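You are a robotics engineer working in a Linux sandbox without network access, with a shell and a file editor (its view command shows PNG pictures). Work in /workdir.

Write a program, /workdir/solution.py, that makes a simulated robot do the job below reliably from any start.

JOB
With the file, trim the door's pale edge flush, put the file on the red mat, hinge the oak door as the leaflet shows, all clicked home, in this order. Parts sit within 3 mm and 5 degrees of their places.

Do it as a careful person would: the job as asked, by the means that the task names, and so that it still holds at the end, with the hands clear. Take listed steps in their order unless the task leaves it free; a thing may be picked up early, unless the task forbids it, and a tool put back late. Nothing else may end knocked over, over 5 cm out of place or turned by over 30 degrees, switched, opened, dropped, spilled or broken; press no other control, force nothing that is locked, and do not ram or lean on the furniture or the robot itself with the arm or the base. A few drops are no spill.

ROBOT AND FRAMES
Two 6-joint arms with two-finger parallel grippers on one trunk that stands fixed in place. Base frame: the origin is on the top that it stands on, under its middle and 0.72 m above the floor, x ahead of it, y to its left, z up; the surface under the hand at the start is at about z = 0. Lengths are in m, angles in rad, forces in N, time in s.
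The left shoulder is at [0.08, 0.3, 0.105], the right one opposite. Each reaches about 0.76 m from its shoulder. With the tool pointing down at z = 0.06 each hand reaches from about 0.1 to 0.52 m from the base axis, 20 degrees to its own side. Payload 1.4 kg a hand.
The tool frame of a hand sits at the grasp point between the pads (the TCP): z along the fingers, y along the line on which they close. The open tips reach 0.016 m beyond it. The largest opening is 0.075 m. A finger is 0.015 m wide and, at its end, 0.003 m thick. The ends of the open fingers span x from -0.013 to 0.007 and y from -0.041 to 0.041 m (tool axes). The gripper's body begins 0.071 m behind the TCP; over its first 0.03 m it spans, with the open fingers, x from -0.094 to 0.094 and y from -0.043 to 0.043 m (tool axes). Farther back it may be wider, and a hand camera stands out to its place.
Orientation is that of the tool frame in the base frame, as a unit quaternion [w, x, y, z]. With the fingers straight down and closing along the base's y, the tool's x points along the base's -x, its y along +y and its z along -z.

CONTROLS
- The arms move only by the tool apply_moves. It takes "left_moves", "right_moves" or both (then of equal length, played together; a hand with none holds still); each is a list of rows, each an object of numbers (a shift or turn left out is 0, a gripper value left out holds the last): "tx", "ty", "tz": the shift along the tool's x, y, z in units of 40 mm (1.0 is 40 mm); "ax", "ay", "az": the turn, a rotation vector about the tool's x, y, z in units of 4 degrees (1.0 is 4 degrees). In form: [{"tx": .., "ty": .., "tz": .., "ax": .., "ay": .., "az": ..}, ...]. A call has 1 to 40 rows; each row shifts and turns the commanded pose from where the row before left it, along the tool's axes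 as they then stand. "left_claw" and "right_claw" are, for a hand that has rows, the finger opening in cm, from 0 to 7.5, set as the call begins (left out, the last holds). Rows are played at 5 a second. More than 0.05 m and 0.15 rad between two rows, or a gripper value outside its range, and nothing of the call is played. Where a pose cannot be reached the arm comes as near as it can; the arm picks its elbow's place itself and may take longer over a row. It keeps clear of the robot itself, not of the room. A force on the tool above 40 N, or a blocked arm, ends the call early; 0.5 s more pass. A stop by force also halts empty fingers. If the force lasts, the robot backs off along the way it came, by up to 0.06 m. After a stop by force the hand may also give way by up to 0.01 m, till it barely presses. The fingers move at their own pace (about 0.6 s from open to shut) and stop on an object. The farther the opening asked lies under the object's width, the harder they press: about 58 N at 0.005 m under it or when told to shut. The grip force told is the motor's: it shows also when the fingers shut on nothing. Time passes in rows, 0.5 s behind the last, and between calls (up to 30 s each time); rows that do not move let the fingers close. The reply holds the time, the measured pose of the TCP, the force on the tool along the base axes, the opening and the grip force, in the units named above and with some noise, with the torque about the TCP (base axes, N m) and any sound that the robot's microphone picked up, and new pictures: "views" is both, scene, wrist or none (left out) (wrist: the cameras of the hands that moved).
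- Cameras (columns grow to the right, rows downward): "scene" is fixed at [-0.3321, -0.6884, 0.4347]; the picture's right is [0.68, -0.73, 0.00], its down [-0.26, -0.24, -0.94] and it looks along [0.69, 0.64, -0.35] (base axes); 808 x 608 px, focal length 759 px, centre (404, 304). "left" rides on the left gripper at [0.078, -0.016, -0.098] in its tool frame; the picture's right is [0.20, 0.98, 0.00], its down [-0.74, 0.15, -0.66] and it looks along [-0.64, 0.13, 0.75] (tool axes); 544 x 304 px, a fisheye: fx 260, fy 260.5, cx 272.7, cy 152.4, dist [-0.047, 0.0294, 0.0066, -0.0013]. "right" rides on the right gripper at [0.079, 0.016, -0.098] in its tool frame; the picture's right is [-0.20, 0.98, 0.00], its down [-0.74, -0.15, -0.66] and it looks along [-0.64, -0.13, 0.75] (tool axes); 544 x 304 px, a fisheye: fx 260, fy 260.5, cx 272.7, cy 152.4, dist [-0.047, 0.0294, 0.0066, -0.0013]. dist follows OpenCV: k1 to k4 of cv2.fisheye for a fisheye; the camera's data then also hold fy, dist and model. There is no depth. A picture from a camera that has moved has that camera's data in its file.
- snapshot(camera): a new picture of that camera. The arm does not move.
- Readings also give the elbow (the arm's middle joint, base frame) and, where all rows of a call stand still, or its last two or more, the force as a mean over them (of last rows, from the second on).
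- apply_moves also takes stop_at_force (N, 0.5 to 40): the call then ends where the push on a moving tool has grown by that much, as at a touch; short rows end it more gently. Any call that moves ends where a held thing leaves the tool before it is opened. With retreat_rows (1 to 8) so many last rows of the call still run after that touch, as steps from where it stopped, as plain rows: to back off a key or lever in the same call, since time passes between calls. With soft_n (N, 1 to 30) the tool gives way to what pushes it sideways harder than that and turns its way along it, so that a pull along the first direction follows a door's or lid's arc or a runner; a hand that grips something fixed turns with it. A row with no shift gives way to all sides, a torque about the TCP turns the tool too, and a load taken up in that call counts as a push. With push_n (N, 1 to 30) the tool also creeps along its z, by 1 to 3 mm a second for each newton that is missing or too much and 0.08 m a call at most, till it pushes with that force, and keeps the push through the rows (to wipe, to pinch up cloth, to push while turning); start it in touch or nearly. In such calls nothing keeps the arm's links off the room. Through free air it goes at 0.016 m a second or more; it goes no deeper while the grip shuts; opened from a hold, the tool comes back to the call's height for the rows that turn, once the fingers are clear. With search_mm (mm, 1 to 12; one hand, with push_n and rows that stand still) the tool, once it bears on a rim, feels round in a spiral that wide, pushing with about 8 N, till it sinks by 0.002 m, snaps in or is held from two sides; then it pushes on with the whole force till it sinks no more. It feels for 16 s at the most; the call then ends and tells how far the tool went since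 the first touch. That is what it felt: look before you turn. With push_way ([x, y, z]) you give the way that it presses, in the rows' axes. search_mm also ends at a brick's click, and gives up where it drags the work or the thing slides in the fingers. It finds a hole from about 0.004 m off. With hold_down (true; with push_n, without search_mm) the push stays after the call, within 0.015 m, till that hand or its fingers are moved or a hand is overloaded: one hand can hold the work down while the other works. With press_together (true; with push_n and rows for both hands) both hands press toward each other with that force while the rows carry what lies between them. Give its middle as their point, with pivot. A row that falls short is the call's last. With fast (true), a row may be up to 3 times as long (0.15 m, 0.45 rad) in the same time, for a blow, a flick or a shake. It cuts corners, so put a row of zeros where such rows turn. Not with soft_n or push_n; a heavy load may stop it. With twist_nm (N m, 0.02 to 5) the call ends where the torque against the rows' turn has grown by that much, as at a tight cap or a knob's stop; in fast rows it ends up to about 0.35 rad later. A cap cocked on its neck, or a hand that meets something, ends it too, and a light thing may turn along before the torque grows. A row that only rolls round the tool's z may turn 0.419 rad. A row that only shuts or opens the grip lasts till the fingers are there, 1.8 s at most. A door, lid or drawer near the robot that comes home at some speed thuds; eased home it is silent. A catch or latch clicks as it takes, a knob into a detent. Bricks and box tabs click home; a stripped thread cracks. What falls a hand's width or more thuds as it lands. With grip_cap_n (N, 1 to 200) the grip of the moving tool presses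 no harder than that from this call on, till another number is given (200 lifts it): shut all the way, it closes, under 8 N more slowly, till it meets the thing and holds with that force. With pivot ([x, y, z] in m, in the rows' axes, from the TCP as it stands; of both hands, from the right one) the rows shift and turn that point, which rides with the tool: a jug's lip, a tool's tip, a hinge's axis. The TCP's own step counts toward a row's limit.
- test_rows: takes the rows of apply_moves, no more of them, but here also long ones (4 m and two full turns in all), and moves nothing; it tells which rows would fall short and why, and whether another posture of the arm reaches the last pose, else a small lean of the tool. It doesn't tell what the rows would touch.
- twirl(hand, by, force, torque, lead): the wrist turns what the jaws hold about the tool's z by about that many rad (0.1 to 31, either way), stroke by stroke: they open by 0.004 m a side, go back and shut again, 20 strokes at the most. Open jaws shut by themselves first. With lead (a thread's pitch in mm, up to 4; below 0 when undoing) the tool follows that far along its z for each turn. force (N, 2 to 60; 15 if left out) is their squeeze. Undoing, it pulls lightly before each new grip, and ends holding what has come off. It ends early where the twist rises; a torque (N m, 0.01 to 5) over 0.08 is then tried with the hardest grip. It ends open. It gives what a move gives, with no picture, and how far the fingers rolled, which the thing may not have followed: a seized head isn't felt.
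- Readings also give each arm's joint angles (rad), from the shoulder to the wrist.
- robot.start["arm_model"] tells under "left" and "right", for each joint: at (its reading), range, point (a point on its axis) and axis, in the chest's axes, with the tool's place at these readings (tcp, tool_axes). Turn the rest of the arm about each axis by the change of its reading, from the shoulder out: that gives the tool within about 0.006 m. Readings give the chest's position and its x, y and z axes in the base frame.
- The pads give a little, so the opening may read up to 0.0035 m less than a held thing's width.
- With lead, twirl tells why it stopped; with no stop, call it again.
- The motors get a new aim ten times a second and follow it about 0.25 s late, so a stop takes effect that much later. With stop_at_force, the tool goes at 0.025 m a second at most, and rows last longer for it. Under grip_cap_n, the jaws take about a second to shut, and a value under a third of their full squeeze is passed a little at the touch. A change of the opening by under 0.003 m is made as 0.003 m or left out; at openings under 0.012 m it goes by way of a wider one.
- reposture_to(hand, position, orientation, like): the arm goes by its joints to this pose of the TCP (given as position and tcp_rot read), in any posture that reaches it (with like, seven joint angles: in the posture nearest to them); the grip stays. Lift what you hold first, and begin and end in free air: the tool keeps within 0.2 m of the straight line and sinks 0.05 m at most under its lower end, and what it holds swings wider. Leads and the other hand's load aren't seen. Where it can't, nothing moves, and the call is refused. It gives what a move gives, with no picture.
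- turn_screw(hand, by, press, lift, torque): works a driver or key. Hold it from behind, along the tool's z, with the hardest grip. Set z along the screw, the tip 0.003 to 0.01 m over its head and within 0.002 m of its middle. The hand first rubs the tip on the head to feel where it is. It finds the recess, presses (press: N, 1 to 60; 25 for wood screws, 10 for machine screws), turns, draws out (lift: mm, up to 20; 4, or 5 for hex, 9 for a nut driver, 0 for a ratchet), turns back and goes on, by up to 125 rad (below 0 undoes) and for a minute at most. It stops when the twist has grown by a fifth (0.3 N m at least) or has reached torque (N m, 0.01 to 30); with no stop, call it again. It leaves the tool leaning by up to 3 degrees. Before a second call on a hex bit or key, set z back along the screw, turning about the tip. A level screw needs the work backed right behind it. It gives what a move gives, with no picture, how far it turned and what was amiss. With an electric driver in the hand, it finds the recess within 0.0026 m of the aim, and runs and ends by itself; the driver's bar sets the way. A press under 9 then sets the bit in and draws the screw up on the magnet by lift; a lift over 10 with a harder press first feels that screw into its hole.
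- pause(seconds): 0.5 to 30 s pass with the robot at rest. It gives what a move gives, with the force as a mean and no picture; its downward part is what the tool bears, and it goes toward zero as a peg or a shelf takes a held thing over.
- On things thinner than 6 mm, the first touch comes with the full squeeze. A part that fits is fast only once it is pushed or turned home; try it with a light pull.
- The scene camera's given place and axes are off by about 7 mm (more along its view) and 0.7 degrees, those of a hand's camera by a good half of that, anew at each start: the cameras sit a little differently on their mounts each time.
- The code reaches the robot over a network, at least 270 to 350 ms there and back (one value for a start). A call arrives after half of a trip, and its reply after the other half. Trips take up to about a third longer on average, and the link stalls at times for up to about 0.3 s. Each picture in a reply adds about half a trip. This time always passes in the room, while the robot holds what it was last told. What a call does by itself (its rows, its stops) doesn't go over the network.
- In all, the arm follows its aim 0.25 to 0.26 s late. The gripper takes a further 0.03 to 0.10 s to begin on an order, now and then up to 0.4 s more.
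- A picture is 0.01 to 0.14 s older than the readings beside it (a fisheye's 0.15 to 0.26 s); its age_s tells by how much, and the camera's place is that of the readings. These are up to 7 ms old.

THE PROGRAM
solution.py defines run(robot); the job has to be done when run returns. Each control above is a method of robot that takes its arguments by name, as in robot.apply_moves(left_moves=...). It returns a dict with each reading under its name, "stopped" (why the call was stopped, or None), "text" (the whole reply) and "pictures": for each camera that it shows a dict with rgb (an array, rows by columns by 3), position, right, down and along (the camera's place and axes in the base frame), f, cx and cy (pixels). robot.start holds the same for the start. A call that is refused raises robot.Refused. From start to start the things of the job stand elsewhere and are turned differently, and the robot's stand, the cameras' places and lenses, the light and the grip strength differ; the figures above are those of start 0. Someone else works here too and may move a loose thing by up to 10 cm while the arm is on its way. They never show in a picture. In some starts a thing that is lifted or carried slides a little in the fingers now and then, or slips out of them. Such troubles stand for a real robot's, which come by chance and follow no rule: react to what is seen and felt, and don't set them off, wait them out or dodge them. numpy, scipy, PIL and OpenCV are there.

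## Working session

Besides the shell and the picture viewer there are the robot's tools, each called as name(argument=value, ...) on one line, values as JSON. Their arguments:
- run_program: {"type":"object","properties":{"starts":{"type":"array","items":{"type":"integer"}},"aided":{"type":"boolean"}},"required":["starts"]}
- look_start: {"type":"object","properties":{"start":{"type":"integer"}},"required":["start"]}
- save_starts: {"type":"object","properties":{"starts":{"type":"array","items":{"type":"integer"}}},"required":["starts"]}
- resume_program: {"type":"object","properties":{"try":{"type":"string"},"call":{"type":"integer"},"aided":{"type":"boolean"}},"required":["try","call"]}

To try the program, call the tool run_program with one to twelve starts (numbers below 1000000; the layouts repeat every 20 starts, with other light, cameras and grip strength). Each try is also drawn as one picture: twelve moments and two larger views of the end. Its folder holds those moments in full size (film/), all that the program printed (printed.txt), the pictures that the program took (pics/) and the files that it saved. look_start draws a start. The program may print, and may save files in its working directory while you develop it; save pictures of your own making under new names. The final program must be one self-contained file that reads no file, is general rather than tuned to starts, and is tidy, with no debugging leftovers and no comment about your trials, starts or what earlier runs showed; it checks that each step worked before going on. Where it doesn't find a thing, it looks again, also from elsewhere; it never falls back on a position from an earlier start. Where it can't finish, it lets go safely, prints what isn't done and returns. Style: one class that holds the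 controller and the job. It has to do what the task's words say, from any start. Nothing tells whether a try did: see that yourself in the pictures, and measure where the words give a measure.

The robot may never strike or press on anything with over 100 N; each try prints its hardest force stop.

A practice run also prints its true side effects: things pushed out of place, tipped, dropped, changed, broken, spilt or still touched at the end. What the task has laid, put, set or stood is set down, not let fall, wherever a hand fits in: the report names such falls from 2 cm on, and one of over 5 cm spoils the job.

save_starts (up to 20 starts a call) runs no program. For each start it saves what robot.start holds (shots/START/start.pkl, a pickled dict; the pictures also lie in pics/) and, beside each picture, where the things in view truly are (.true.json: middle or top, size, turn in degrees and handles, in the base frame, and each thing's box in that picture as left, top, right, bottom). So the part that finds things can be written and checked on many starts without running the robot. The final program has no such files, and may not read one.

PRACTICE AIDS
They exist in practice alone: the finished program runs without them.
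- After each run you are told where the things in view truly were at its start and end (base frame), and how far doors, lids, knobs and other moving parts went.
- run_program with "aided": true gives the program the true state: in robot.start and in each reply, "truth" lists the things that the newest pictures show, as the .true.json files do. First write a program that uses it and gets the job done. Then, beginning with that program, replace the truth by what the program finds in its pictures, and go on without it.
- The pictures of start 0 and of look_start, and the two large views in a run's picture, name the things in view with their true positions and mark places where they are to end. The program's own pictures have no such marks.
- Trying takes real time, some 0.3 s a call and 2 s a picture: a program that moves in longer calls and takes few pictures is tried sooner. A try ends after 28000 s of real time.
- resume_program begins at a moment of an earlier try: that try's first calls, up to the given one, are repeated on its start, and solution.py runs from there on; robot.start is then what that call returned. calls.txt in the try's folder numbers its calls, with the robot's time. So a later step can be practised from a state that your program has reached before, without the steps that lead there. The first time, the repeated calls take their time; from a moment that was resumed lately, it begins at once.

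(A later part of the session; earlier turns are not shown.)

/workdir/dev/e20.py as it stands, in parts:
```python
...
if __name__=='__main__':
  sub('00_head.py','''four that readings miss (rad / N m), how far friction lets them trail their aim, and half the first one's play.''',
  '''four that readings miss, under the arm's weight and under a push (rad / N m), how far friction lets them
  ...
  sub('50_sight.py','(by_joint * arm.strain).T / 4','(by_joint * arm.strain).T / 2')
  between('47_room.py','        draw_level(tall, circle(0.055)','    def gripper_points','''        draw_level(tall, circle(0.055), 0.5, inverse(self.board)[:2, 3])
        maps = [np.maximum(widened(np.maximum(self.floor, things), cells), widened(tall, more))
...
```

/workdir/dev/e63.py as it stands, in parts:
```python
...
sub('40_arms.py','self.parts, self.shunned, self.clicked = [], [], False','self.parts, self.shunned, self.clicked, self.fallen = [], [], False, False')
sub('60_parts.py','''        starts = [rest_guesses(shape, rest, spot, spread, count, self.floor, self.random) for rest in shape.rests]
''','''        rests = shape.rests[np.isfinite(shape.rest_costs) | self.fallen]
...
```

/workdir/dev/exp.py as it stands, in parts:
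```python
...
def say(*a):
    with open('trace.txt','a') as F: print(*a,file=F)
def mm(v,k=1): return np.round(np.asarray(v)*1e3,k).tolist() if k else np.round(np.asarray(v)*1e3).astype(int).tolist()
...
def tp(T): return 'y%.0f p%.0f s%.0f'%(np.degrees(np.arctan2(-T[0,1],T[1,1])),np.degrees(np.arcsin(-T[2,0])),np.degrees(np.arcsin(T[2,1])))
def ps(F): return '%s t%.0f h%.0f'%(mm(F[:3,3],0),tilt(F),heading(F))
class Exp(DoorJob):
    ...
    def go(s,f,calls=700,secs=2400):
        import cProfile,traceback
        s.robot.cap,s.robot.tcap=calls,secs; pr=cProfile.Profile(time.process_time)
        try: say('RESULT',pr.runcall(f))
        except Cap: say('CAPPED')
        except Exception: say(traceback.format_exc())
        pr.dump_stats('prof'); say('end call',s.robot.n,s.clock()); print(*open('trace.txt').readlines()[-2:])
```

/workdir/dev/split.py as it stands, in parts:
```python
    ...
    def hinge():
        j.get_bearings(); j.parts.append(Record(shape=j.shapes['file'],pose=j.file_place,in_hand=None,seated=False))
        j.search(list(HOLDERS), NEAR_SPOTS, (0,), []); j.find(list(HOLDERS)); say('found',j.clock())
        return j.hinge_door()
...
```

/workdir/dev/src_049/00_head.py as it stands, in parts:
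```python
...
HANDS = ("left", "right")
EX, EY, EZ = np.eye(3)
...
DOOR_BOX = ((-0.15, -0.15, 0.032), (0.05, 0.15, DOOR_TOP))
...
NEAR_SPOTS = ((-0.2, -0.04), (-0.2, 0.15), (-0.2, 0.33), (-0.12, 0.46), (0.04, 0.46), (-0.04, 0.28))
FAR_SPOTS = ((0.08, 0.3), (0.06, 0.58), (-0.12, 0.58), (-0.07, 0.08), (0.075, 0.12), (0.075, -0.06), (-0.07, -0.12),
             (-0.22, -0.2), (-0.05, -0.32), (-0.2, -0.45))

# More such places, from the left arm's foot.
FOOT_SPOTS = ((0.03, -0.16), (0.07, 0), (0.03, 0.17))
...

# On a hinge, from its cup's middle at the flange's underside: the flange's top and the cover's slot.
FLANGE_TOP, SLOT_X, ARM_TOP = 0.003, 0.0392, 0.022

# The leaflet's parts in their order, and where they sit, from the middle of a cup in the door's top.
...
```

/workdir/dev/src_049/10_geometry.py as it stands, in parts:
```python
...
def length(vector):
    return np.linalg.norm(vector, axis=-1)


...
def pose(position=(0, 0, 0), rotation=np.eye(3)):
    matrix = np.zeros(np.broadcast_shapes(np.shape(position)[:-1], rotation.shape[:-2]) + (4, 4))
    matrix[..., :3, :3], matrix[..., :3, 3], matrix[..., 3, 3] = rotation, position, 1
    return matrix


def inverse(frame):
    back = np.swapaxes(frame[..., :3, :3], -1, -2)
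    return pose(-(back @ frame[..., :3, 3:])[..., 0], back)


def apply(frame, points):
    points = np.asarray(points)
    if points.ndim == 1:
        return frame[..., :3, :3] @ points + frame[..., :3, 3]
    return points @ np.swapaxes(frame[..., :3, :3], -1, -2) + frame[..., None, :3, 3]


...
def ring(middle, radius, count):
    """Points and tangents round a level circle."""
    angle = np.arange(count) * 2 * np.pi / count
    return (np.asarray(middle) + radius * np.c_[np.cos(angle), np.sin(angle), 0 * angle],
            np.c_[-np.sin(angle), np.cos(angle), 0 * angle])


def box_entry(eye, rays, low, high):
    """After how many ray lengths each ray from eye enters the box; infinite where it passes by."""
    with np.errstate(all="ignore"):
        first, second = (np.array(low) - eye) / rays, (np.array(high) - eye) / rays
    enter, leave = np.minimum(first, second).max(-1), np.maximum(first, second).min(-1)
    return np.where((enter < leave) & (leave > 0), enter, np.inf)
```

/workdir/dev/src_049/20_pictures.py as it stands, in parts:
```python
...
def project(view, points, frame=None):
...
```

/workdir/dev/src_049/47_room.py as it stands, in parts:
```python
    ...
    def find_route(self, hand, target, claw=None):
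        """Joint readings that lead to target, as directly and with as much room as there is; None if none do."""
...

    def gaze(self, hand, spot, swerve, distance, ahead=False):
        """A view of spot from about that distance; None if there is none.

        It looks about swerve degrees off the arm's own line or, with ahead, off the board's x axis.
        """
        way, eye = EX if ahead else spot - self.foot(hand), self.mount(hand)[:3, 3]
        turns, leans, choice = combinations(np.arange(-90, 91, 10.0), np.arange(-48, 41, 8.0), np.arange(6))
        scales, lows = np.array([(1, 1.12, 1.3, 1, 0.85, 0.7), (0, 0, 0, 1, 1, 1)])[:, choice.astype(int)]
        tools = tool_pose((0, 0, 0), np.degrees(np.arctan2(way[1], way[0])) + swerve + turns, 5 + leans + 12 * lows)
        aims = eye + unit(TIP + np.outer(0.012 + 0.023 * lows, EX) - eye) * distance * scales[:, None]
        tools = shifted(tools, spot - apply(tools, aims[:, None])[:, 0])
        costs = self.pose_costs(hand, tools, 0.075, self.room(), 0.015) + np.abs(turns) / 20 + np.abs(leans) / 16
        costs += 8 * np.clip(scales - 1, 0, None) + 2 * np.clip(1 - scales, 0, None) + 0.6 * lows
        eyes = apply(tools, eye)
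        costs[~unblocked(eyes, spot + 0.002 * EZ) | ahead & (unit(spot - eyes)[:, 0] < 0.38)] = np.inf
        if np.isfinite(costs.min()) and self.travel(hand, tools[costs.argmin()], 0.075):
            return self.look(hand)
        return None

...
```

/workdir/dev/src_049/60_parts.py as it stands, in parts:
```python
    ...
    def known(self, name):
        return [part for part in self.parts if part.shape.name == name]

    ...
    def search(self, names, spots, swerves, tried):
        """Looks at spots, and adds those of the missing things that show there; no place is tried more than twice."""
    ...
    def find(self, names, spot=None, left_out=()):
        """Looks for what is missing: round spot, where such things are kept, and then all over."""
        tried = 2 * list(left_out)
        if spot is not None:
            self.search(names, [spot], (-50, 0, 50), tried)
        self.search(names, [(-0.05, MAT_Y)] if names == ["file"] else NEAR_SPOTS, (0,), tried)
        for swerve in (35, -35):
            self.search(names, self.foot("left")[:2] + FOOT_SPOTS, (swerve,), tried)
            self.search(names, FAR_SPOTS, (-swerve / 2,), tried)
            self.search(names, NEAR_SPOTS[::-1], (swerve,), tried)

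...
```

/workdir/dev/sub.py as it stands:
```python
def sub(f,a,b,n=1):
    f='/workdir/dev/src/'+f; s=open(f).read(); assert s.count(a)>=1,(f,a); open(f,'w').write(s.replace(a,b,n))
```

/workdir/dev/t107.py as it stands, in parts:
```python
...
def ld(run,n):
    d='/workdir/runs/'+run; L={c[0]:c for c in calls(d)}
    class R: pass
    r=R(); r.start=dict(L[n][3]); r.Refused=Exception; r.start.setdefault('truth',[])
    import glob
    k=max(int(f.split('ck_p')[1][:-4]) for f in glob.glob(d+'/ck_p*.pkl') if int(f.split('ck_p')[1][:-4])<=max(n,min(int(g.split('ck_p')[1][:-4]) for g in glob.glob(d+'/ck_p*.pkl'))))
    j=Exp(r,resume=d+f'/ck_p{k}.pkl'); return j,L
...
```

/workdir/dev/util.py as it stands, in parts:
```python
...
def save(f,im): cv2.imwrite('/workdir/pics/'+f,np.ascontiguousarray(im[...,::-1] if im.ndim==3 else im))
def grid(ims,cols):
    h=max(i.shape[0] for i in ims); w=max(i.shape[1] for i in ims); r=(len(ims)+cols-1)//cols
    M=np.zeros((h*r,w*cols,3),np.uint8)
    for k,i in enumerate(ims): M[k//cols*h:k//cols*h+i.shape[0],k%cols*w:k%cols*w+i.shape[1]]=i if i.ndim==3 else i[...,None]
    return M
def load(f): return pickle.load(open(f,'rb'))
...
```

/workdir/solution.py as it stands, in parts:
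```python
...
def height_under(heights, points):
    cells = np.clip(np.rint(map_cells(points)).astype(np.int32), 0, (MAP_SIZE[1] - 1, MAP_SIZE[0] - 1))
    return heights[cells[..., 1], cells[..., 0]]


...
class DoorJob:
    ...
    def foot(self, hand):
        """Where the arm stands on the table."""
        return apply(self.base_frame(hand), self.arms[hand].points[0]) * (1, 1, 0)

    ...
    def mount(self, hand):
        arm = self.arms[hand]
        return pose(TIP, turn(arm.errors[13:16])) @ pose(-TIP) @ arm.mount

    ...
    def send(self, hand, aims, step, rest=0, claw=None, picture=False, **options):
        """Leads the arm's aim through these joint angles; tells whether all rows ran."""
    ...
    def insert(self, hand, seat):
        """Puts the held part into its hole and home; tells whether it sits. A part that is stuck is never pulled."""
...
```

```bash
cd /workdir/dev; sed -n 92,98p src/10_geometry.py; cat > e66.py <<'E'
from e20 import *
sub('00_head.py','''FAR_SPOTS = ((0.08, 0.3), (0.06, 0.58), (-0.12, 0.58), (-0.07, 0.08), (0.075, 0.12), (0.075, -0.06), (-0.07, -0.12),
             (-0.22, -0.2), (-0.05, -0.32), (-0.2, -0.45))
''','''FAR_SPOTS = ((0.08, 0.3), (0.06, 0.58), (-0.12, 0.58), (-0.07, 0.08), (0.075, 0.12), (0.075, -0.06), (-0.07, -0.12),
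             (-0.22, -0.2), (-0.05, -0.32), (-0.2, -0.45))
SPOTS_BEHIND_DOOR = ((0.06, 0.125), (0.06, 0.045), (0.06, -0.045), (0.06, -0.125))
''')
sub('47_room.py','''        eyes = apply(tools, eye)
''','''        eyes = apply(tools, eye)
        costs += 8 * self.screened(eyes, spot)
''')
sub('47_room.py','''    def gaze(self, hand''','''    def screened(self, eyes, spot):
        """For each eye, the share of a ring round spot that the door or the arm of a fitted hinge hides."""
        rays = ring(spot - 0.004 * EZ, 0.006, 6)[0] - eyes[:, None]
        boxes = [DOOR_BOX] + [hinge.pose[:3, 3] + ARM_BOX for hinge in self.known("hinge") if hinge.seated]
        return np.any([box_entry(eyes[:, None], rays, *box) < 1 for box in boxes], 0).mean(1)

    def gaze(self, hand''')
sub('00_head.py','''# On a hinge, from its cup's middle at the flange's underside: the flange's top and the cover's slot.
FLANGE_TOP, SLOT_X, ARM_TOP = 0.003, 0.0392, 0.022
''','''# On a hinge, from its cup's middle at the flange's underside: the flange's top, the cover's slot and the arm.
FLANGE_TOP, SLOT_X, ARM_TOP = 0.003, 0.0392, 0.022
ARM_BOX = ((0.0085, -0.0075, 0.008), (0.069, 0.0075, ARM_TOP))
''')
sub('60_parts.py','''        for swerve in (35, -35):
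            self.search(names, self.foot("left")[:2] + FOOT_SPOTS, (swerve,), tried)
''','''        for swerve, order in ((35, 1), (-35, -1)):
            self.search(names, self.foot("left")[:2] + FOOT_SPOTS, (swerve,), tried)
            self.search(names, SPOTS_BEHIND_DOOR[::order], (0,), tried)
''')
E
python e66.py; sh build.sh; cat > drop.py <<'E'
import sys, os; sys.path.insert(0,'/workdir/dev')
from exp import *
class Drop(Exp):
    dropped=()
    def trim_edge(s): return None
    def hover(s,hand,frame):
        p=s.arms[hand].held
        if p.shape.name in('pin','cover') and p.shape.name not in s.dropped and frame[0,3]>0 and abs(frame[1,3])<.12:
            s.dropped+=(p.shape.name,); r=np.random.default_rng(s.num+len(s.dropped))
            F=pose((r.uniform(.058,.066),r.choice([-.125,-.045,0,.045,.125]),.066),frame[:3,:3])
            if s.travel(hand,F@inverse(p.in_hand)):
                say(s.robot.n,'DROP',p.shape.name,ps(F)); s.send(hand,[],1,rest=5,claw=p.width+.01); s.send(hand,[],1,rest=5,claw=0)
        return super().hover(hand,frame)
def run(robot):
    j=Drop(robot); j.go(j.run,520,1500)
E
sed -n 165,230p src/80_job.py; cp drop.py ../solution.py; cat > t143.py <<'E'
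from t107 import *
for run in ('048_start380','048_start385','048_start391','048_start390'):
    tr=[l for l in open(f'/workdir/runs/{run}/trace.txt') if ' PLAN pin' in l]
    n=int(tr[0].split()[0]); j,L=ld(run,n); j.reading=L[n][3]
    got=[]
    def travel(hand,T,claw=None):
        e=apply(T,j.mount(hand)[:3,3]); got.append((hand[0],mm(e,0),tp(T),round(float(j.screened(e[None],spot)[0]),2),j.find_route(hand,T,claw) is not None)); return False
    j.travel=travel
    for xy in SPOTS_BEHIND_DOOR:
        spot=np.r_[xy,height_under(j.floor,np.array(xy))+.01]; got=[]
        for hand in HANDS: j.gaze(hand,spot,0,.25)
        print(run[-3:],mm(spot,0),*got)
E
OMP_NUM_THREADS=1 python -W ignore t143.py
```

```text
def ring(middle, radius, count):
    """Points and tangents round a level circle."""
    angle = np.arange(count) * 2 * np.pi / count
    return (np.asarray(middle) + radius * np.c_[np.cos(angle), np.sin(angle), 0 * angle],
            np.c_[-np.sin(angle), np.cos(angle), 0 * angle])


    def trim_edge(self):
        """Files the edge flush; returns what is not done."""
        bounds = np.linspace(-DOOR_HALF[1], DOOR_HALF[1], 7)
        todo = stretches = [(first - 0.005, last + 0.005) for first, last in zip(bounds, bounds[1:])]
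        for _ in range(20):
            file = self.find_file()
            if file is None:
                return "the file was not found"
            grip = self.filing_grip(file, todo)
            if grip is None:
                self.advance(file, self.file_place)
            elif self.reach("right", file, grip) and self.pick("right", file, grip):
                while todo and self.file_stretch(todo[0]):
                    todo = todo[1:]
                self.put_down("right", self.file_place)
            self.put_aside("right")
            if not todo:
                places = self.proud_places()
                todo = [ends for ends in stretches if ((places > ends[0] + 0.004) & (places < ends[1] - 0.004)).any()]
            if not todo:
                return None
        return "the edge is not flush all along"

    def put_file_back(self):
        """Makes sure that the file lies on the mat; returns what is not done."""
        for _ in range(8):
            for file in self.known("file"):
                file.sharp = False
            file = self.find_file()
            if file is None:
                return "the file was not found again"
            if (np.abs(twist_between(self.file_place, file.pose)) < (0.022, 0.028, 0.006, 0.2, 0.06, 0.2)).all():
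                return None
            self.advance(file, self.file_place)
        return "the file is not on the mat"

    def do_job(self):
        """Returns what is not done, or None."""
        if not self.get_bearings():
            return "the job board was not found"
        self.find(["file"])
        self.search(list(HOLDERS), NEAR_SPOTS, (0,), [])
        trouble = self.trim_edge() or self.put_file_back()
        if trouble:
            return trouble + ", so the door is not hinged"
        self.find(list(HOLDERS))
        return self.hinge_door() or self.put_file_back()

    def run(self):
        try:
            trouble = self.do_job()
        except self.robot.Refused as refusal:
            trouble = f"the robot refused a move ({refusal})"
        for hand in sorted(HANDS, key=lambda hand: self.arms[hand].parked):
            self.put_aside(hand)
            if self.arms[hand].sighted:
                self.park(hand)
        print(f"Not done: {trouble}." if trouble else "The edge is flush, the file is on the mat and the door is hinged.")


def run(robot):
    DoorJob(robot).run()
380 [60, 125, 28] ('l', [35, 292, 213], 'y-92 p13 s0', 0.0, True) ('r', [42, -101, 133], 'y92 p37 s0', 0.0, True)
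380 [60, 45, 28] ('l', [34, 256, 160], 'y-91 p29 s0', 0.0, True) ('r', [28, -74, 201], 'y85 p17 s0', 0.0, True)
380 [60, -45, 28] ('l', [31, 101, 180], 'y-89 p25 s0', 0.0, True) ('r', [36, -122, 183], 'y86 p9 s0', 0.0, True)
380 [60, -125, 28] ('l', [48, 87, 160], 'y-95 p29 s0', 0.0, True) ('r', [28, -244, 201], 'y85 p17 s0', 0.0, True)
385 [60, 125, 28] ('l', [36, 45, 182], 'y55 p9 s0', 0.0, True) ('r', [49, -104, 129], 'y94 p37 s0', 0.0, True)
385 [60, 45, 28] ('l', [42, 127, 182], 'y-96 p9 s0', 0.0, True) ('r', [70, -184, 129], 'y99 p37 s0', 0.0, True)
385 [60, -45, 28] ('l', [46, 76, 154], 'y-96 p25 s0', 0.0, True) ('r', [42, -257, 159], 'y93 p29 s0', 0.0, True)
385 [60, -125, 28] ('l', [37, 85, 162], 'y-93 p29 s0', 0.0, True) ('r', [48, -228, 169], 'y95 p17 s0', 0.0, True)
391 [60, 125, 28] ('l', [42, 231, 166], 'y-94 p17 s0', 0.0, True) ('r', [38, -85, 162], 'y93 p29 s0', 0.0, True)
391 [60, 45, 28] ('l', [70, 258, 159], 'y-101 p29 s0', 0.0, True) ('r', [47, -76, 154], 'y96 p25 s0', 0.0, True)
391 [60, -45, 28] ('l', [61, 184, 128], 'y-98 p37 s0', 0.0, True) ('r', [16, -116, 182], 'y76 p9 s0', 0.17, True)
391 [60, -125, 28] ('l', [41, 103, 128], 'y-93 p37 s0', 0.0, True) ('r', [45, -227, 169], 'y95 p17 s0', 0.0, True)
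390 [60, 125, 28] ('l', [41, 38, 179], 'y64 p9 s0', 0.0, True) ('r', [59, -144, 105], 'y96 p45 s0', 0.0, True)
390 [60, 45, 28] ('l', [35, 131, 179], 'y-88 p9 s0', 0.0, True) ('r', [41, -183, 130], 'y91 p37 s0', 0.0, True)
390 [60, -45, 28] ('l', [37, 61, 165], 'y-89 p17 s0', 0.0, True) ('r', [55, -257, 160], 'y95 p29 s0', 0.0, True)
390 [60, -125, 28] ('l', [60, 91, 154], 'y-97 p29 s0', 0.0, True) ('r', [31, -315, 188], 'y89 p21 s0', 0.0, True)
```

run_program(starts=[406,409,411,402], aided=true)

```text
start 406: the program ran to its end; ended at 1026 s after 249 calls; force stops 0; side effects: none; picture: runs/050_start406/film.png
truly, at the start (base frame, m): file middle [0.369, -0.275, 0.028], turned 30.0 degrees; small oak door middle [0.319, 0.03, 0.041], turned -90.0 degrees; red mat top [0.369, -0.275, 0.021], turned -90.0 degrees; cup hinge middle [0.275, 0.265, 0.023], turned -90.0 degrees; cup hinge middle [0.275, 0.365, 0.023], turned -90.0 degrees; expanding pin middle [0.369, 0.24, 0.017], turned -90.0 degrees; expanding pin middle [0.369, 0.285, 0.017], turned -90.0 degrees; arm cover middle [0.444, 0.265, 0.019], turned -90.0 degrees; expanding pin middle [0.369, 0.33, 0.017], turned -90.0 degrees; expanding pin middle [0.369, 0.375, 0.017], turned -90.0 degrees; arm cover middle [0.444, 0.315, 0.019], turned -90.0 degrees; press leaflet middle [0.644, 0.255, 0.133], turned -90.0 degrees; hinge leaflet middle [0.644, -0.195, 0.133], turned -90.0 degrees; door job board middle [0.369, 0.03, 0.021], turned -90.0 degrees
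truly, at the end (base frame, m): file middle [0.369, -0.275, 0.028], turned 30.0 degrees; small oak door middle [0.318, 0.03, 0.041], turned -90.0 degrees; red mat top [0.369, -0.275, 0.021], turned -90.0 degrees; cup hinge middle [0.421, -0.055, 0.056], turned -91.0 degrees; cup hinge middle [0.421, 0.116, 0.055], turned -90.0 degrees; expanding pin middle [0.386, 0.139, 0.052], turned -163.0 degrees; expanding pin middle [0.386, -0.079, 0.052], turned -150.0 degrees; arm cover middle [0.436, -0.056, 0.073], turned -90.0 degrees; expanding pin middle [0.386, -0.031, 0.052], turned -148.0 degrees; expanding pin middle [0.386, 0.091, 0.052], turned -157.0 degrees; arm cover middle [0.435, 0.116, 0.073], turned -90.0 degrees; press leaflet middle [0.644, 0.255, 0.133], turned -90.0 degrees; hinge leaflet middle [0.644, -0.195, 0.133], turned -90.0 degrees; door job board middle [0.369, 0.03, 0.021], turned -90.0 degrees
The edge is flush, the file is on the mat and the door is hinged.
RESULT None
 end call 249 real 1286 wait 1053 cpu 201

start 409: the program ran to its end; ended at 1382 s after 260 calls; force stops 0; side effects: none; picture: runs/050_start409/film.png
truly, at the start (base frame, m): file middle [0.319, -0.325, 0.028], turned 30.0 degrees; small oak door middle [0.269, -0.02, 0.041], turned -90.0 degrees; red mat top [0.319, -0.325, 0.021], turned -90.0 degrees; cup hinge middle [0.225, 0.215, 0.023], turned -90.0 degrees; cup hinge middle [0.225, 0.315, 0.023], turned -90.0 degrees; expanding pin middle [0.319, 0.19, 0.017], turned -90.0 degrees; expanding pin middle [0.132, 0.203, 0.011], turned -113.0 degrees; arm cover middle [0.394, 0.215, 0.019], turned -90.0 degrees; expanding pin middle [0.319, 0.28, 0.017], turned -90.0 degrees; expanding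 pin middle [0.347, 0.42, 0.011], turned -37.0 degrees; arm cover middle [0.394, 0.265, 0.019], turned -90.0 degrees; hinge leaflet middle [0.594, -0.245, 0.133], turned -90.0 degrees; press leaflet middle [0.594, 0.205, 0.133], turned -90.0 degrees; door job board middle [0.319, -0.02, 0.021], turned -90.0 degrees; rough pine batten middle [0.81, -0.382, 0.014], turned 90.0 degrees
truly, at the end (base frame, m): file middle [0.319, -0.325, 0.028], turned 30.0 degrees; small oak door middle [0.27, -0.02, 0.041], turned -90.0 degrees; red mat top [0.319, -0.325, 0.021], turned -90.0 degrees; cup hinge middle [0.373, -0.105, 0.056], turned -90.0 degrees; cup hinge middle [0.373, 0.065, 0.056], turned -89.0 degrees; arm cover middle [0.394, 0.215, 0.019], turned -90.0 degrees; expanding pin middle [0.337, -0.129, 0.052], turned -137.0 degrees; expanding pin middle [0.338, -0.081, 0.052], turned 173.0 degrees; arm cover middle [0.394, 0.265, 0.019], turned -90.0 degrees; hinge leaflet middle [0.594, -0.245, 0.133], turned -90.0 degrees; press leaflet middle [0.594, 0.205, 0.133], turned -90.0 degrees; door job board middle [0.319, -0.02, 0.021], turned -90.0 degrees
CAPPED
 end call 260 real 1510 wait 1237 cpu 242

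start 411: the program ran to its end; ended at 1184 s after 357 calls; force stops 0; side effects: hd cover0 is still touched; picture: runs/050_start411/film.png
truly, at the start (base frame, m): file middle [0.369, -0.375, 0.028], turned 30.0 degrees; small oak door middle [0.319, -0.07, 0.041], turned -90.0 degrees; red mat top [0.369, -0.375, 0.021], turned -90.0 degrees; cup hinge middle [0.275, 0.165, 0.023], turned -90.0 degrees; cup hinge middle [0.275, 0.265, 0.023], turned -90.0 degrees; expanding pin middle [0.139, 0.227, 0.006], turned -86.0 degrees; expanding pin middle [0.369, 0.185, 0.017], turned -90.0 degrees; arm cover middle [0.444, 0.165, 0.019], turned -90.0 degrees; expanding pin middle [0.369, 0.23, 0.017], turned -90.0 degrees; expanding pin middle [0.369, 0.275, 0.017], turned -90.0 degrees; arm cover middle [0.444, 0.215, 0.019], turned -90.0 degrees; hinge leaflet middle [0.644, -0.295, 0.133], turned -90.0 degrees; door job board middle [0.369, -0.07, 0.021], turned -90.0 degrees; press leaflet middle [0.644, 0.155, 0.133], turned -90.0 degrees
truly, at the end (base frame, m): file middle [0.369, -0.375, 0.028], turned 30.0 degrees; small oak door middle [0.318, -0.07, 0.041], turned -90.0 degrees; red mat top [0.369, -0.375, 0.021], turned -90.0 degrees; cup hinge middle [0.421, -0.155, 0.055], turned -90.0 degrees; cup hinge middle [0.422, 0.016, 0.055], turned -90.0 degrees; expanding pin middle [0.386, 0.039, 0.053], turned -177.0 degrees; expanding pin middle [0.386, -0.179, 0.052], turned -92.0 degrees; arm cover middle [0.436, 0.015, 0.073], turned -89.0 degrees; expanding pin middle [0.386, -0.009, 0.052], turned -136.0 degrees; expanding pin middle [0.386, -0.131, 0.052], turned -150.0 degrees; arm cover middle [0.436, -0.155,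 0.073], turned 90.0 degrees; door job board middle [0.369, -0.07, 0.021], turned -90.0 degrees; press leaflet middle [0.644, 0.155, 0.133], turned -90.0 degrees; hinge leaflet middle [0.644, -0.295, 0.133], turned -90.0 degrees; white spirit bottle middle [0.81, -0.09, 0.122], turned 70.0 degrees; lid middle [0.81, -0.09, 0.236], turned 70.0 degrees
CAPPED
 end call 357 real 1500 wait 1315 cpu 156

start 402: the program ran to its end; ended at 1347 s after 277 calls; force stops 0; side effects: none; picture: runs/050_start402/film.png
truly, at the start (base frame, m): file middle [0.369, -0.225, 0.028], turned 30.0 degrees; small oak door middle [0.319, 0.08, 0.041], turned -90.0 degrees; red mat top [0.369, -0.225, 0.021], turned -90.0 degrees; cup hinge middle [0.275, 0.315, 0.023], turned -90.0 degrees; cup hinge middle [0.275, 0.415, 0.023], turned -90.0 degrees; expanding pin middle [0.369, 0.523, 0.011], turned -108.0 degrees; expanding pin middle [0.369, 0.335, 0.017], turned -90.0 degrees; arm cover middle [0.444, 0.315, 0.019], turned -90.0 degrees; expanding pin middle [0.183, 0.47, 0.011], turned 4.0 degrees; expanding pin middle [0.369, 0.425, 0.017], turned -90.0 degrees; arm cover middle [0.444, 0.365, 0.019], turned -90.0 degrees; press leaflet middle [0.644, 0.305, 0.133], turned -90.0 degrees; door job board middle [0.369, 0.08, 0.021], turned -90.0 degrees; hinge leaflet middle [0.644, -0.145, 0.133], turned -90.0 degrees
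truly, at the end (base frame, m): file middle [0.369, -0.225, 0.028], turned 30.0 degrees; small oak door middle [0.318, 0.081, 0.041], turned -90.0 degrees; red mat top [0.369, -0.225, 0.021], turned -90.0 degrees; cup hinge middle [0.421, 0.166, 0.056], turned -90.0 degrees; cup hinge middle [0.421, -0.004, 0.055], turned -90.0 degrees; expanding pin middle [0.386, -0.028, 0.052], turned 95.0 degrees; expanding pin middle [0.386, 0.02, 0.052], turned -136.0 degrees; arm cover middle [0.444, 0.315, 0.019], turned -90.0 degrees; expanding pin middle [0.386, 0.142, 0.052], turned -172.0 degrees; arm cover middle [0.43, 0.079, 0.034], turned -90.0 degrees; door job board middle [0.369, 0.08, 0.021], turned -90.0 degrees; press leaflet middle [0.644, 0.305, 0.133], turned -90.0 degrees
CAPPED
 end call 277 real 1500 wait 1274 cpu 196
```

```bash
cd /workdir; for d in runs/050_*; do echo == $d; grep -E "DROP|PLAN|SWEEP|examine|RESULT|CAPPED|Error|end call|!!" $d/trace.txt | awk '/DROP/{f=1} f' | grep -v "heard: a s" | cut -c1-150 | head -42; done
```

```text
== runs/050_start402
162 DROP cover [60, 0, 66] t0 h0
173 v70 examine cover [67, -7, 26] t41 h-91 share 0.11 err [5.9, -5.8, -8.0] t56 y-90.0
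176 v72 examine cover [41, -92, 44] t75 h-177 share 0.05 err [-20.4, -90.7, 10.4] t56 y-90.0
179 v74 examine cover [65, -79, 25] t90 h-112 share 0.02 err [3.6, -77.8, -9.3] t56 y-90.0
181 v76 examine cover [66, -6, 26] t41 h-105 share 0.13 err [4.4, -4.6, -7.2] t56 y-90.0
189 v84 examine cover [-44, 158, 25] t90 h0 share 0.16 err [-119.5, -77.7, 6.4] t0 y-90.0
191 v86 examine cover [66, -1, 27] t41 h-89 share 0.14 err [4.3, 0.0, -6.7] t56 y-90.0
193 v88 examine cover [13, 159, 26] t90 h0 share 0.10 err [-62.5, -77.0, 7.4] t0 y-90.0
195 v90 examine cover [-355, -31, 6] t41 h-7 share 0.03 err [-415.9, -30.2, -28.0] t56 y-90.0
198 v92 examine cover [67, 5, 26] t90 h-81 share 0.12 err [5.7, 5.5, -7.7] t56 y-90.0
200 v94 examine cover [-159, -109, 31] t90 h91 share 0.14 err [-219.5, -108.1, -3.0] t56 y-90.0
207 v99 examine cover [-341, -202, 7] t41 h20 share -0.11 err [-401.8, -200.9, -26.5] t56 y-90.0
210 v101 examine cover [-184, 408, 12] t107 h91 share 0.13 err [-258.0, 173.2, -7.4] t0 y-90.0
212 v103 examine cover [-121, 227, 24] t92 h-180 share 0.03 err [-196.1, -7.1, 5.0] t0 y-90.0
218 v109 examine cover [-121, 331, 24] t77 h-120 share 0.03 err [-196.4, 96.9, 5.1] t0 y-90.0
221 v111 examine cover [61, -11, 25] t90 h62 share 0.05 err [0.2, -10.1, -9.4] t56 y-90.0
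223 v113 examine cover [-111, 229, 19] t92 h-103 share -0.02 err [-186.2, -6.4, -0.5] t0 y-90.0
225 v115 examine cover [-186, 223, 18] t41 h90 share 0.13 err [-260.5, -11.8, -0.6] t0 y-90.0
227 v117 examine cover [60, 61, 26] t90 h-92 share 0.02 err [-2.0, 62.4, -7.7] t56 y-90.0
240 v129 examine cover [24, -137, 58] t0 h179 share -0.03 err [-36.5, -135.9, 24.4] t56 y-90.0
245 v131 examine cover [-371, 56, 8] t0 h113 share -0.10 err [-432.4, 57.0, -25.6] t56 y-90.0
249 v133 examine cover [-159, -110, 28] t90 h91 share 0.10 err [-219.5, -108.7, -5.8] t56 y-90.0
257 v141 examine cover [-183, 334, 11] t101 h91 share 0.14 err [-257.1, 99.4, -8.2] t0 y-90.0
260 v143 examine cover [-123, 235, 25] t86 h11 share 0.04 err [-197.8, -0.7, 5.7] t0 y-90.0
262 v145 examine cover [-119, 330, 18] t24 h46 share 0.02 err [-193.9, 94.8, -0.1] t0 y-90.0
268 v150 examine cover [-187, 165, 9] t62 h90 share 0.09 err [-261.1, -70.1, -10.0] t0 y-90.0
270 v152 examine cover [-183, 298, 12] t90 h91 share 0.10 err [-257.7, 63.3, -6.6] t0 y-90.0
272 v154 examine cover [-185, 192, 17] t0 h90 share 0.14 err [-259.6, -42.9, -1.0] t0 y-90.0
CAPPED
end call 277 real 1500 wait 1274 cpu 196
== runs/050_start406
85 DROP pin [59, 45, 66] t0 h-60
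103 v61 examine pin [-140, -179, 22] t90 h0 share -0.04 err [-196.6, -223.5, -6.8] t0 y-138.0
105 v63 examine pin [-174, -146, 23] t90 h82 share 0.02 err [-232.3, -188.8, -6.2] t0 y-138.0
113 v68 examine pin [-311, -113, 8] t63 h118 share -0.12 err [-369.2, -156.4, -21.4] t0 y-138.0
116 v70 examine pin [-145, 408, 29] t0 h-1 share -0.05 err [-144.5, 63.4, 10.7] t0 y-90.0
123 v76 examine pin [-124, -126, 62] t0 h-51 share -0.08 err [-181.6, -170.1, 31.6] t0 y-138.0
125 v78 examine pin [32, -162, 46] t39 h109 share -0.02 err [-26.0, -205.8, 16.0] t0 y-138.0
129 v80 examine pin [57, 45, 30] t0 h-81 share 0.23 err [-1.0, 0.6, -0.1] t0 y-138.0
129 PLAN pin [1, 254, 17] t0 h0 c 1.0 left g13/0.4 y0 p20 s0 -> [18, -109, 53] t0 h-60 y-60 p20 s0 final
144 !!  heard: snap
148 PLAN pin [0, 300, 18] t0 h12 c 0.8 left g13/0.0 y12 p12 s0 -> [18, -61, 53] t0 h-45 y-45 p12 s0 final
161 !!  heard: snap
165 PLAN pin [0, 344, 18] t0 h7 c 0.4 left g13/0.0 y7 p4 s0 -> [18, 61, 53] t0 h-60 y-60 p4 s0 final
179 !!  heard: snap
183 PLAN pin [57, 45, 30] t0 h-6 c 1.9 left g13/0.0 y-6 p0 s-0 -> [18, 109, 53] t0 h-30 y-30 p0 s0 final
198 !!  heard: snap
202 PLAN cover [74, 235, 19] t0 h1 c 1.5 left g16/0.0 y1 p28 s0 -> [67, -85, 72] t0 h0 y-0 p28 s0 final
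220 !!  heard: snap
224 PLAN cover [74, 285, 19] t0 h-0 c 0.5 left g16/0.0 y-0 p12 s-0 -> [67, 85, 72] t0 h0 y-0 p12 s0 final
240 !!  heard: snap
247 v106 examine file [-2, -304, 29] t2 h29 share 0.97 err [-70.5, -36.5, 2.8] t1 y30.0
RESULT None
end call 249 real 1286 wait 1053 cpu 201
== runs/050_start409
74 DROP pin [62, 125, 66] t0 h-60
86 v48 examine pin [12, -108, 61] t147 h-36 share 0.08 err [-49.6, -220.5, 37.3] t91 y177.0
88 v50 examine pin [15, 61, 62] t163 h-66 share 0.08 err [-46.1, -52.0, 38.2] t91 y177.0
97 v58 examine pin [18, -60, 51] t0 h38 share 0.07 err [-42.8, -172.7, 24.8] t91 y177.0
100 v60 examine pin [-173, -148, 21] t90 h89 share 0.01 err [-234.0, -259.8, -4.3] t91 y177.0
107 v65 examine pin [-122, 337, 16] t46 h75 share 0.07 err [-122.1, 38.2, -1.8] t0 y-90.0
114 v71 examine pin [51, -178, 25] t90 h-1 share -0.05 err [-8.9, -290.6, -0.5] t91 y177.0
117 v73 examine pin [61, 113, 24] t90 h-90 share 0.11 err [0.1, 0.6, -1.3] t91 y177.0
119 v75 examine pin [94, 84, 29] t23 h-20 share -0.07 err [33.2, -29.3, 3.3] t91 y177.0
132 v87 examine pin [-173, -186, 24] t90 h87 share 0.04 err [-234.5, -300.2, -1.4] t91 y177.0
135 v89 examine pin [-123, 173, 27] t180 h-130 share -0.04 err [63.6, -49.7, 16.7] t0 y-113.0
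143 v97 examine pin [177, -85, 27] t90 h67 share 0.11 err [115.4, -199.3, 2.1] t91 y177.0
146 v99 examine pin [-171, -169, 25] t58 h101 share -0.02 err [-231.9, -281.3, -0.3] t91 y177.0
148 v101 examine pin [-149, -181, 23] t90 h166 share -0.06 err [-208.8, -294.6, -2.1] t91 y177.0
150 v103 examine pin [127, -122, 23] t90 h-75 share -0.12 err [65.6, -234.1, -1.6] t91 y177.0
152 v105 examine pin [-144, -120, 61] t0 h-67 share -0.06 err [-204.5, -233.1, 34.6] t91 y177.0
155 v107 examine pin [-166, 363, 28] t161 h140 share 0.02 err [21.7, 140.0, 18.3] t0 y-113.0
167 v116 examine pin [61, 112, 24] t90 h-92 share 0.09 err [-0.1, 0.5, -0.6] t91 y177.0
180 v128 examine pin [-174, -186, 23] t90 h-92 share 0.02 err [-234.6, -300.5, -1.6] t91 y177.0
183 v130 examine pin [-168, 175, 27] t180 h-68 share -0.03 err [19.3, -47.9, 16.8] t0 y-113.0
189 PLAN pin [0, 300, 18] t0 h-13 c 1.0 left g13/0.4 y-13 p20 s-0 -> [18, -109, 53] t0 h-60 y-60 p20 s0 final
206 !!  heard: snap
210 PLAN pin [28, 439, 12] t0 h90 c 1.5 left g13/0.4 y90 p16 s0 -> [18, -61, 53] t0 h-60 y-60 p16 s0 final
221 !!  heard: snap
225 PLAN pin [-186, 222, 11] t0 h1 c 1.5 left g13/0.0 y1 p-4 s-0 -> [18, 61, 53] t0 h-90 y-90 p-4 s0 final
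240 !!  heard: snap
253 v156 examine pin [-174, -148, 23] t70 h81 share -0.01 err [-192.0, -37.7, -29.0] t0 y-137.0
255 v158 examine pin [-139, -179, 24] t90 h-0 share -0.04 err [-155.9, -70.4, -28.3] t0 y-137.0
CAPPED
end call 260 real 1510 wait 1237 cpu 242
== runs/050_start411
77 DROP pin [64, 0, 66] t0 h15
88 v48 examine pin [66, 0, 29] t0 h12 share 0.16 err [0.3, -0.2, -0.8] t0 y-125.0
88 PLAN pin [66, 0, 29] t0 h12 c 0.5 right g13/0.0 y12 p12 s0 -> [18, -109, 53] t0 h45 y45 p12 s0 final
119 !!  heard: snap
121 PLAN pin [0, 344, 18] t0 h0 c 1.4 left g13/0.4 y-0 p28 s0 -> [18, -61, 53] t0 h-60 y-60 p28 s0 final
135 !!  heard: snap
139 PLAN pin [0, 299, 17] t0 h-15 c 0.9 left g13/0.4 y-15 p12 s-0 -> [18, 61, 53] t0 h-60 y-60 p12 s0 final
152 !!  heard: snap
156 PLAN pin [-229, 297, 7] t90 h1 c 6.2 left g13/0.0 y1 p-26 s0 -> [-45, 385, 24] t90 h60 y105 p-26 s-0 stage
171 v66 examine pin [-44, 385, 26] t90 h106 share 0.47 err [0.5, -1.1, 0.5] t91 y17.0
171 PLAN pin [-44, 385, 26] t90 h-74 c 2.9 left g13/0.4 y106 p-46 s0 -> [18, 109, 53] t0 h-45 y-45 p44 s0 final
193 v72 examine pin [18, 109, 58] t0 h74 share 0.24 err [1.4, 0.1, -1.1] t1 y-177.0
193 PLAN pin [18, 109, 58] t0 h-45 c 0.5 left g13/0.0 y-45 p12 s0 -> [18, 109, 53] t0 h-45 y-45 p12 s0 final
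201 !!  heard: snap
205 PLAN cover [75, 235, 18] t0 h0 c 3.1 left g16/0.0 y0 p8 s0 -> [-90, 90, 56] t0 h-90 y-90 p8 s0 stage
218 v78 examine cover [-89, 90, 56] t0 h90 share 0.38 err [0.6, -0.4, -0.3] t0 y180.0
218 PLAN cover [-89, 90, 56] t0 h90 c 0.6 right g16/0.0 y90 p12 s0 -> [67, -85, 72] t0 h0 y-0 p12 s0 final
227 DROP cover [58, 0, 66] t0 h0
238 v84 examine cover [97, 0, 26] t180 h180 share 0.47 err [0.2, -0.6, 0.8] t180 y90.0
238 PLAN cover [75, 285, 18] t0 h0 c 3.1 left g16/0.0 y0 p8 s0 -> [-90, 90, 56] t0 h-90 y-90 p8 s0 stage
254 v89 examine cover [-90, 89, 56] t0 h-90 share 0.34 err [0.9, 0.0, -0.6] t0 y180.0
254 PLAN cover [-90, 89, 56] t0 h90 c 0.6 right g16/0.0 y90 p12 s0 -> [67, -85, 72] t0 h0 y-0 p12 s0 final
270 !!  heard: snap
274 PLAN cover [97, 0, 26] t180 h180 c 20.0 right g16/0.5 y-0 p8 s0 -> [-90, -90, 57] t180 h-165 y15 p8 s-0 stage
288 v96 examine cover [-90, -91, 58] t180 h-165 share 0.51 err [0.8, -0.8, -0.1] t180 y105.0
288 PLAN cover [-90, -91, 58] t180 h15 c 15.2 right g37/3.5 y-75 p-44 s0 -> [-90, 90, 58] t90 h180 y90 p46 s0 stage
304 v100 examine cover [-89, 89, 58] t90 h-179 share 0.39 err [1.1, -0.2, -0.8] t90 y89.0
304 PLAN cover [-89, 89, 58] t90 h1 c 7.2 left g37/2.0 y-89 p42 s-0 -> [-45, 385, 24] t0 h-165 y105 p-48 s0 stage
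320 v104 examine cover [-46, 386, 25] t0 h15 share 0.44 err [0.2, -0.6, 0.4] t0 y-75.0
320 PLAN cover [-46, 386, 25] t0 h15 c 0.8 left g16/0.0 y15 p20 s0 -> [67, 85, 72] t0 h0 y-0 p20 s0 final
CAPPED
end call 357 real 1500 wait 1315 cpu 156
```

```bash
cd /workdir/dev; cat > t144.py <<'E'
from util import *
import sys
ims=[]
for a in sys.argv[1:]:
    run,ns,P=a.split(':'); P=np.array([float(x) for x in P.split(',')])/1e3
    for n in ns.split(','):
        v=load(f'/workdir/runs/{run}/v{int(n):03d}.pkl'); u=project(v,P).astype(int)
        im=cv2.copyMakeBorder(v.rgb,60,60,60,60,0)[u[1]+10:u[1]+110,u[0]+10:u[0]+110][::-1,::-1]
        im=cv2.resize(im,None,fx=3,fy=3,interpolation=cv2.INTER_CUBIC); cv2.putText(im,f'{run[-3:]} v{n} d{length(P-v.frame[:3,3])*1e3:.0f}',(4,14),0,.5,(0,255,0)); ims.append(im)
save('a.png',grid(ims,4))
E
python t144.py 050_start409:72,73,115,116:61,113,24 050_start402:69,70,85,86:61,0,34 050_start411:47,48:66,0,29 050_start406:79,80:57,45,30
```

```text
(no output)
```

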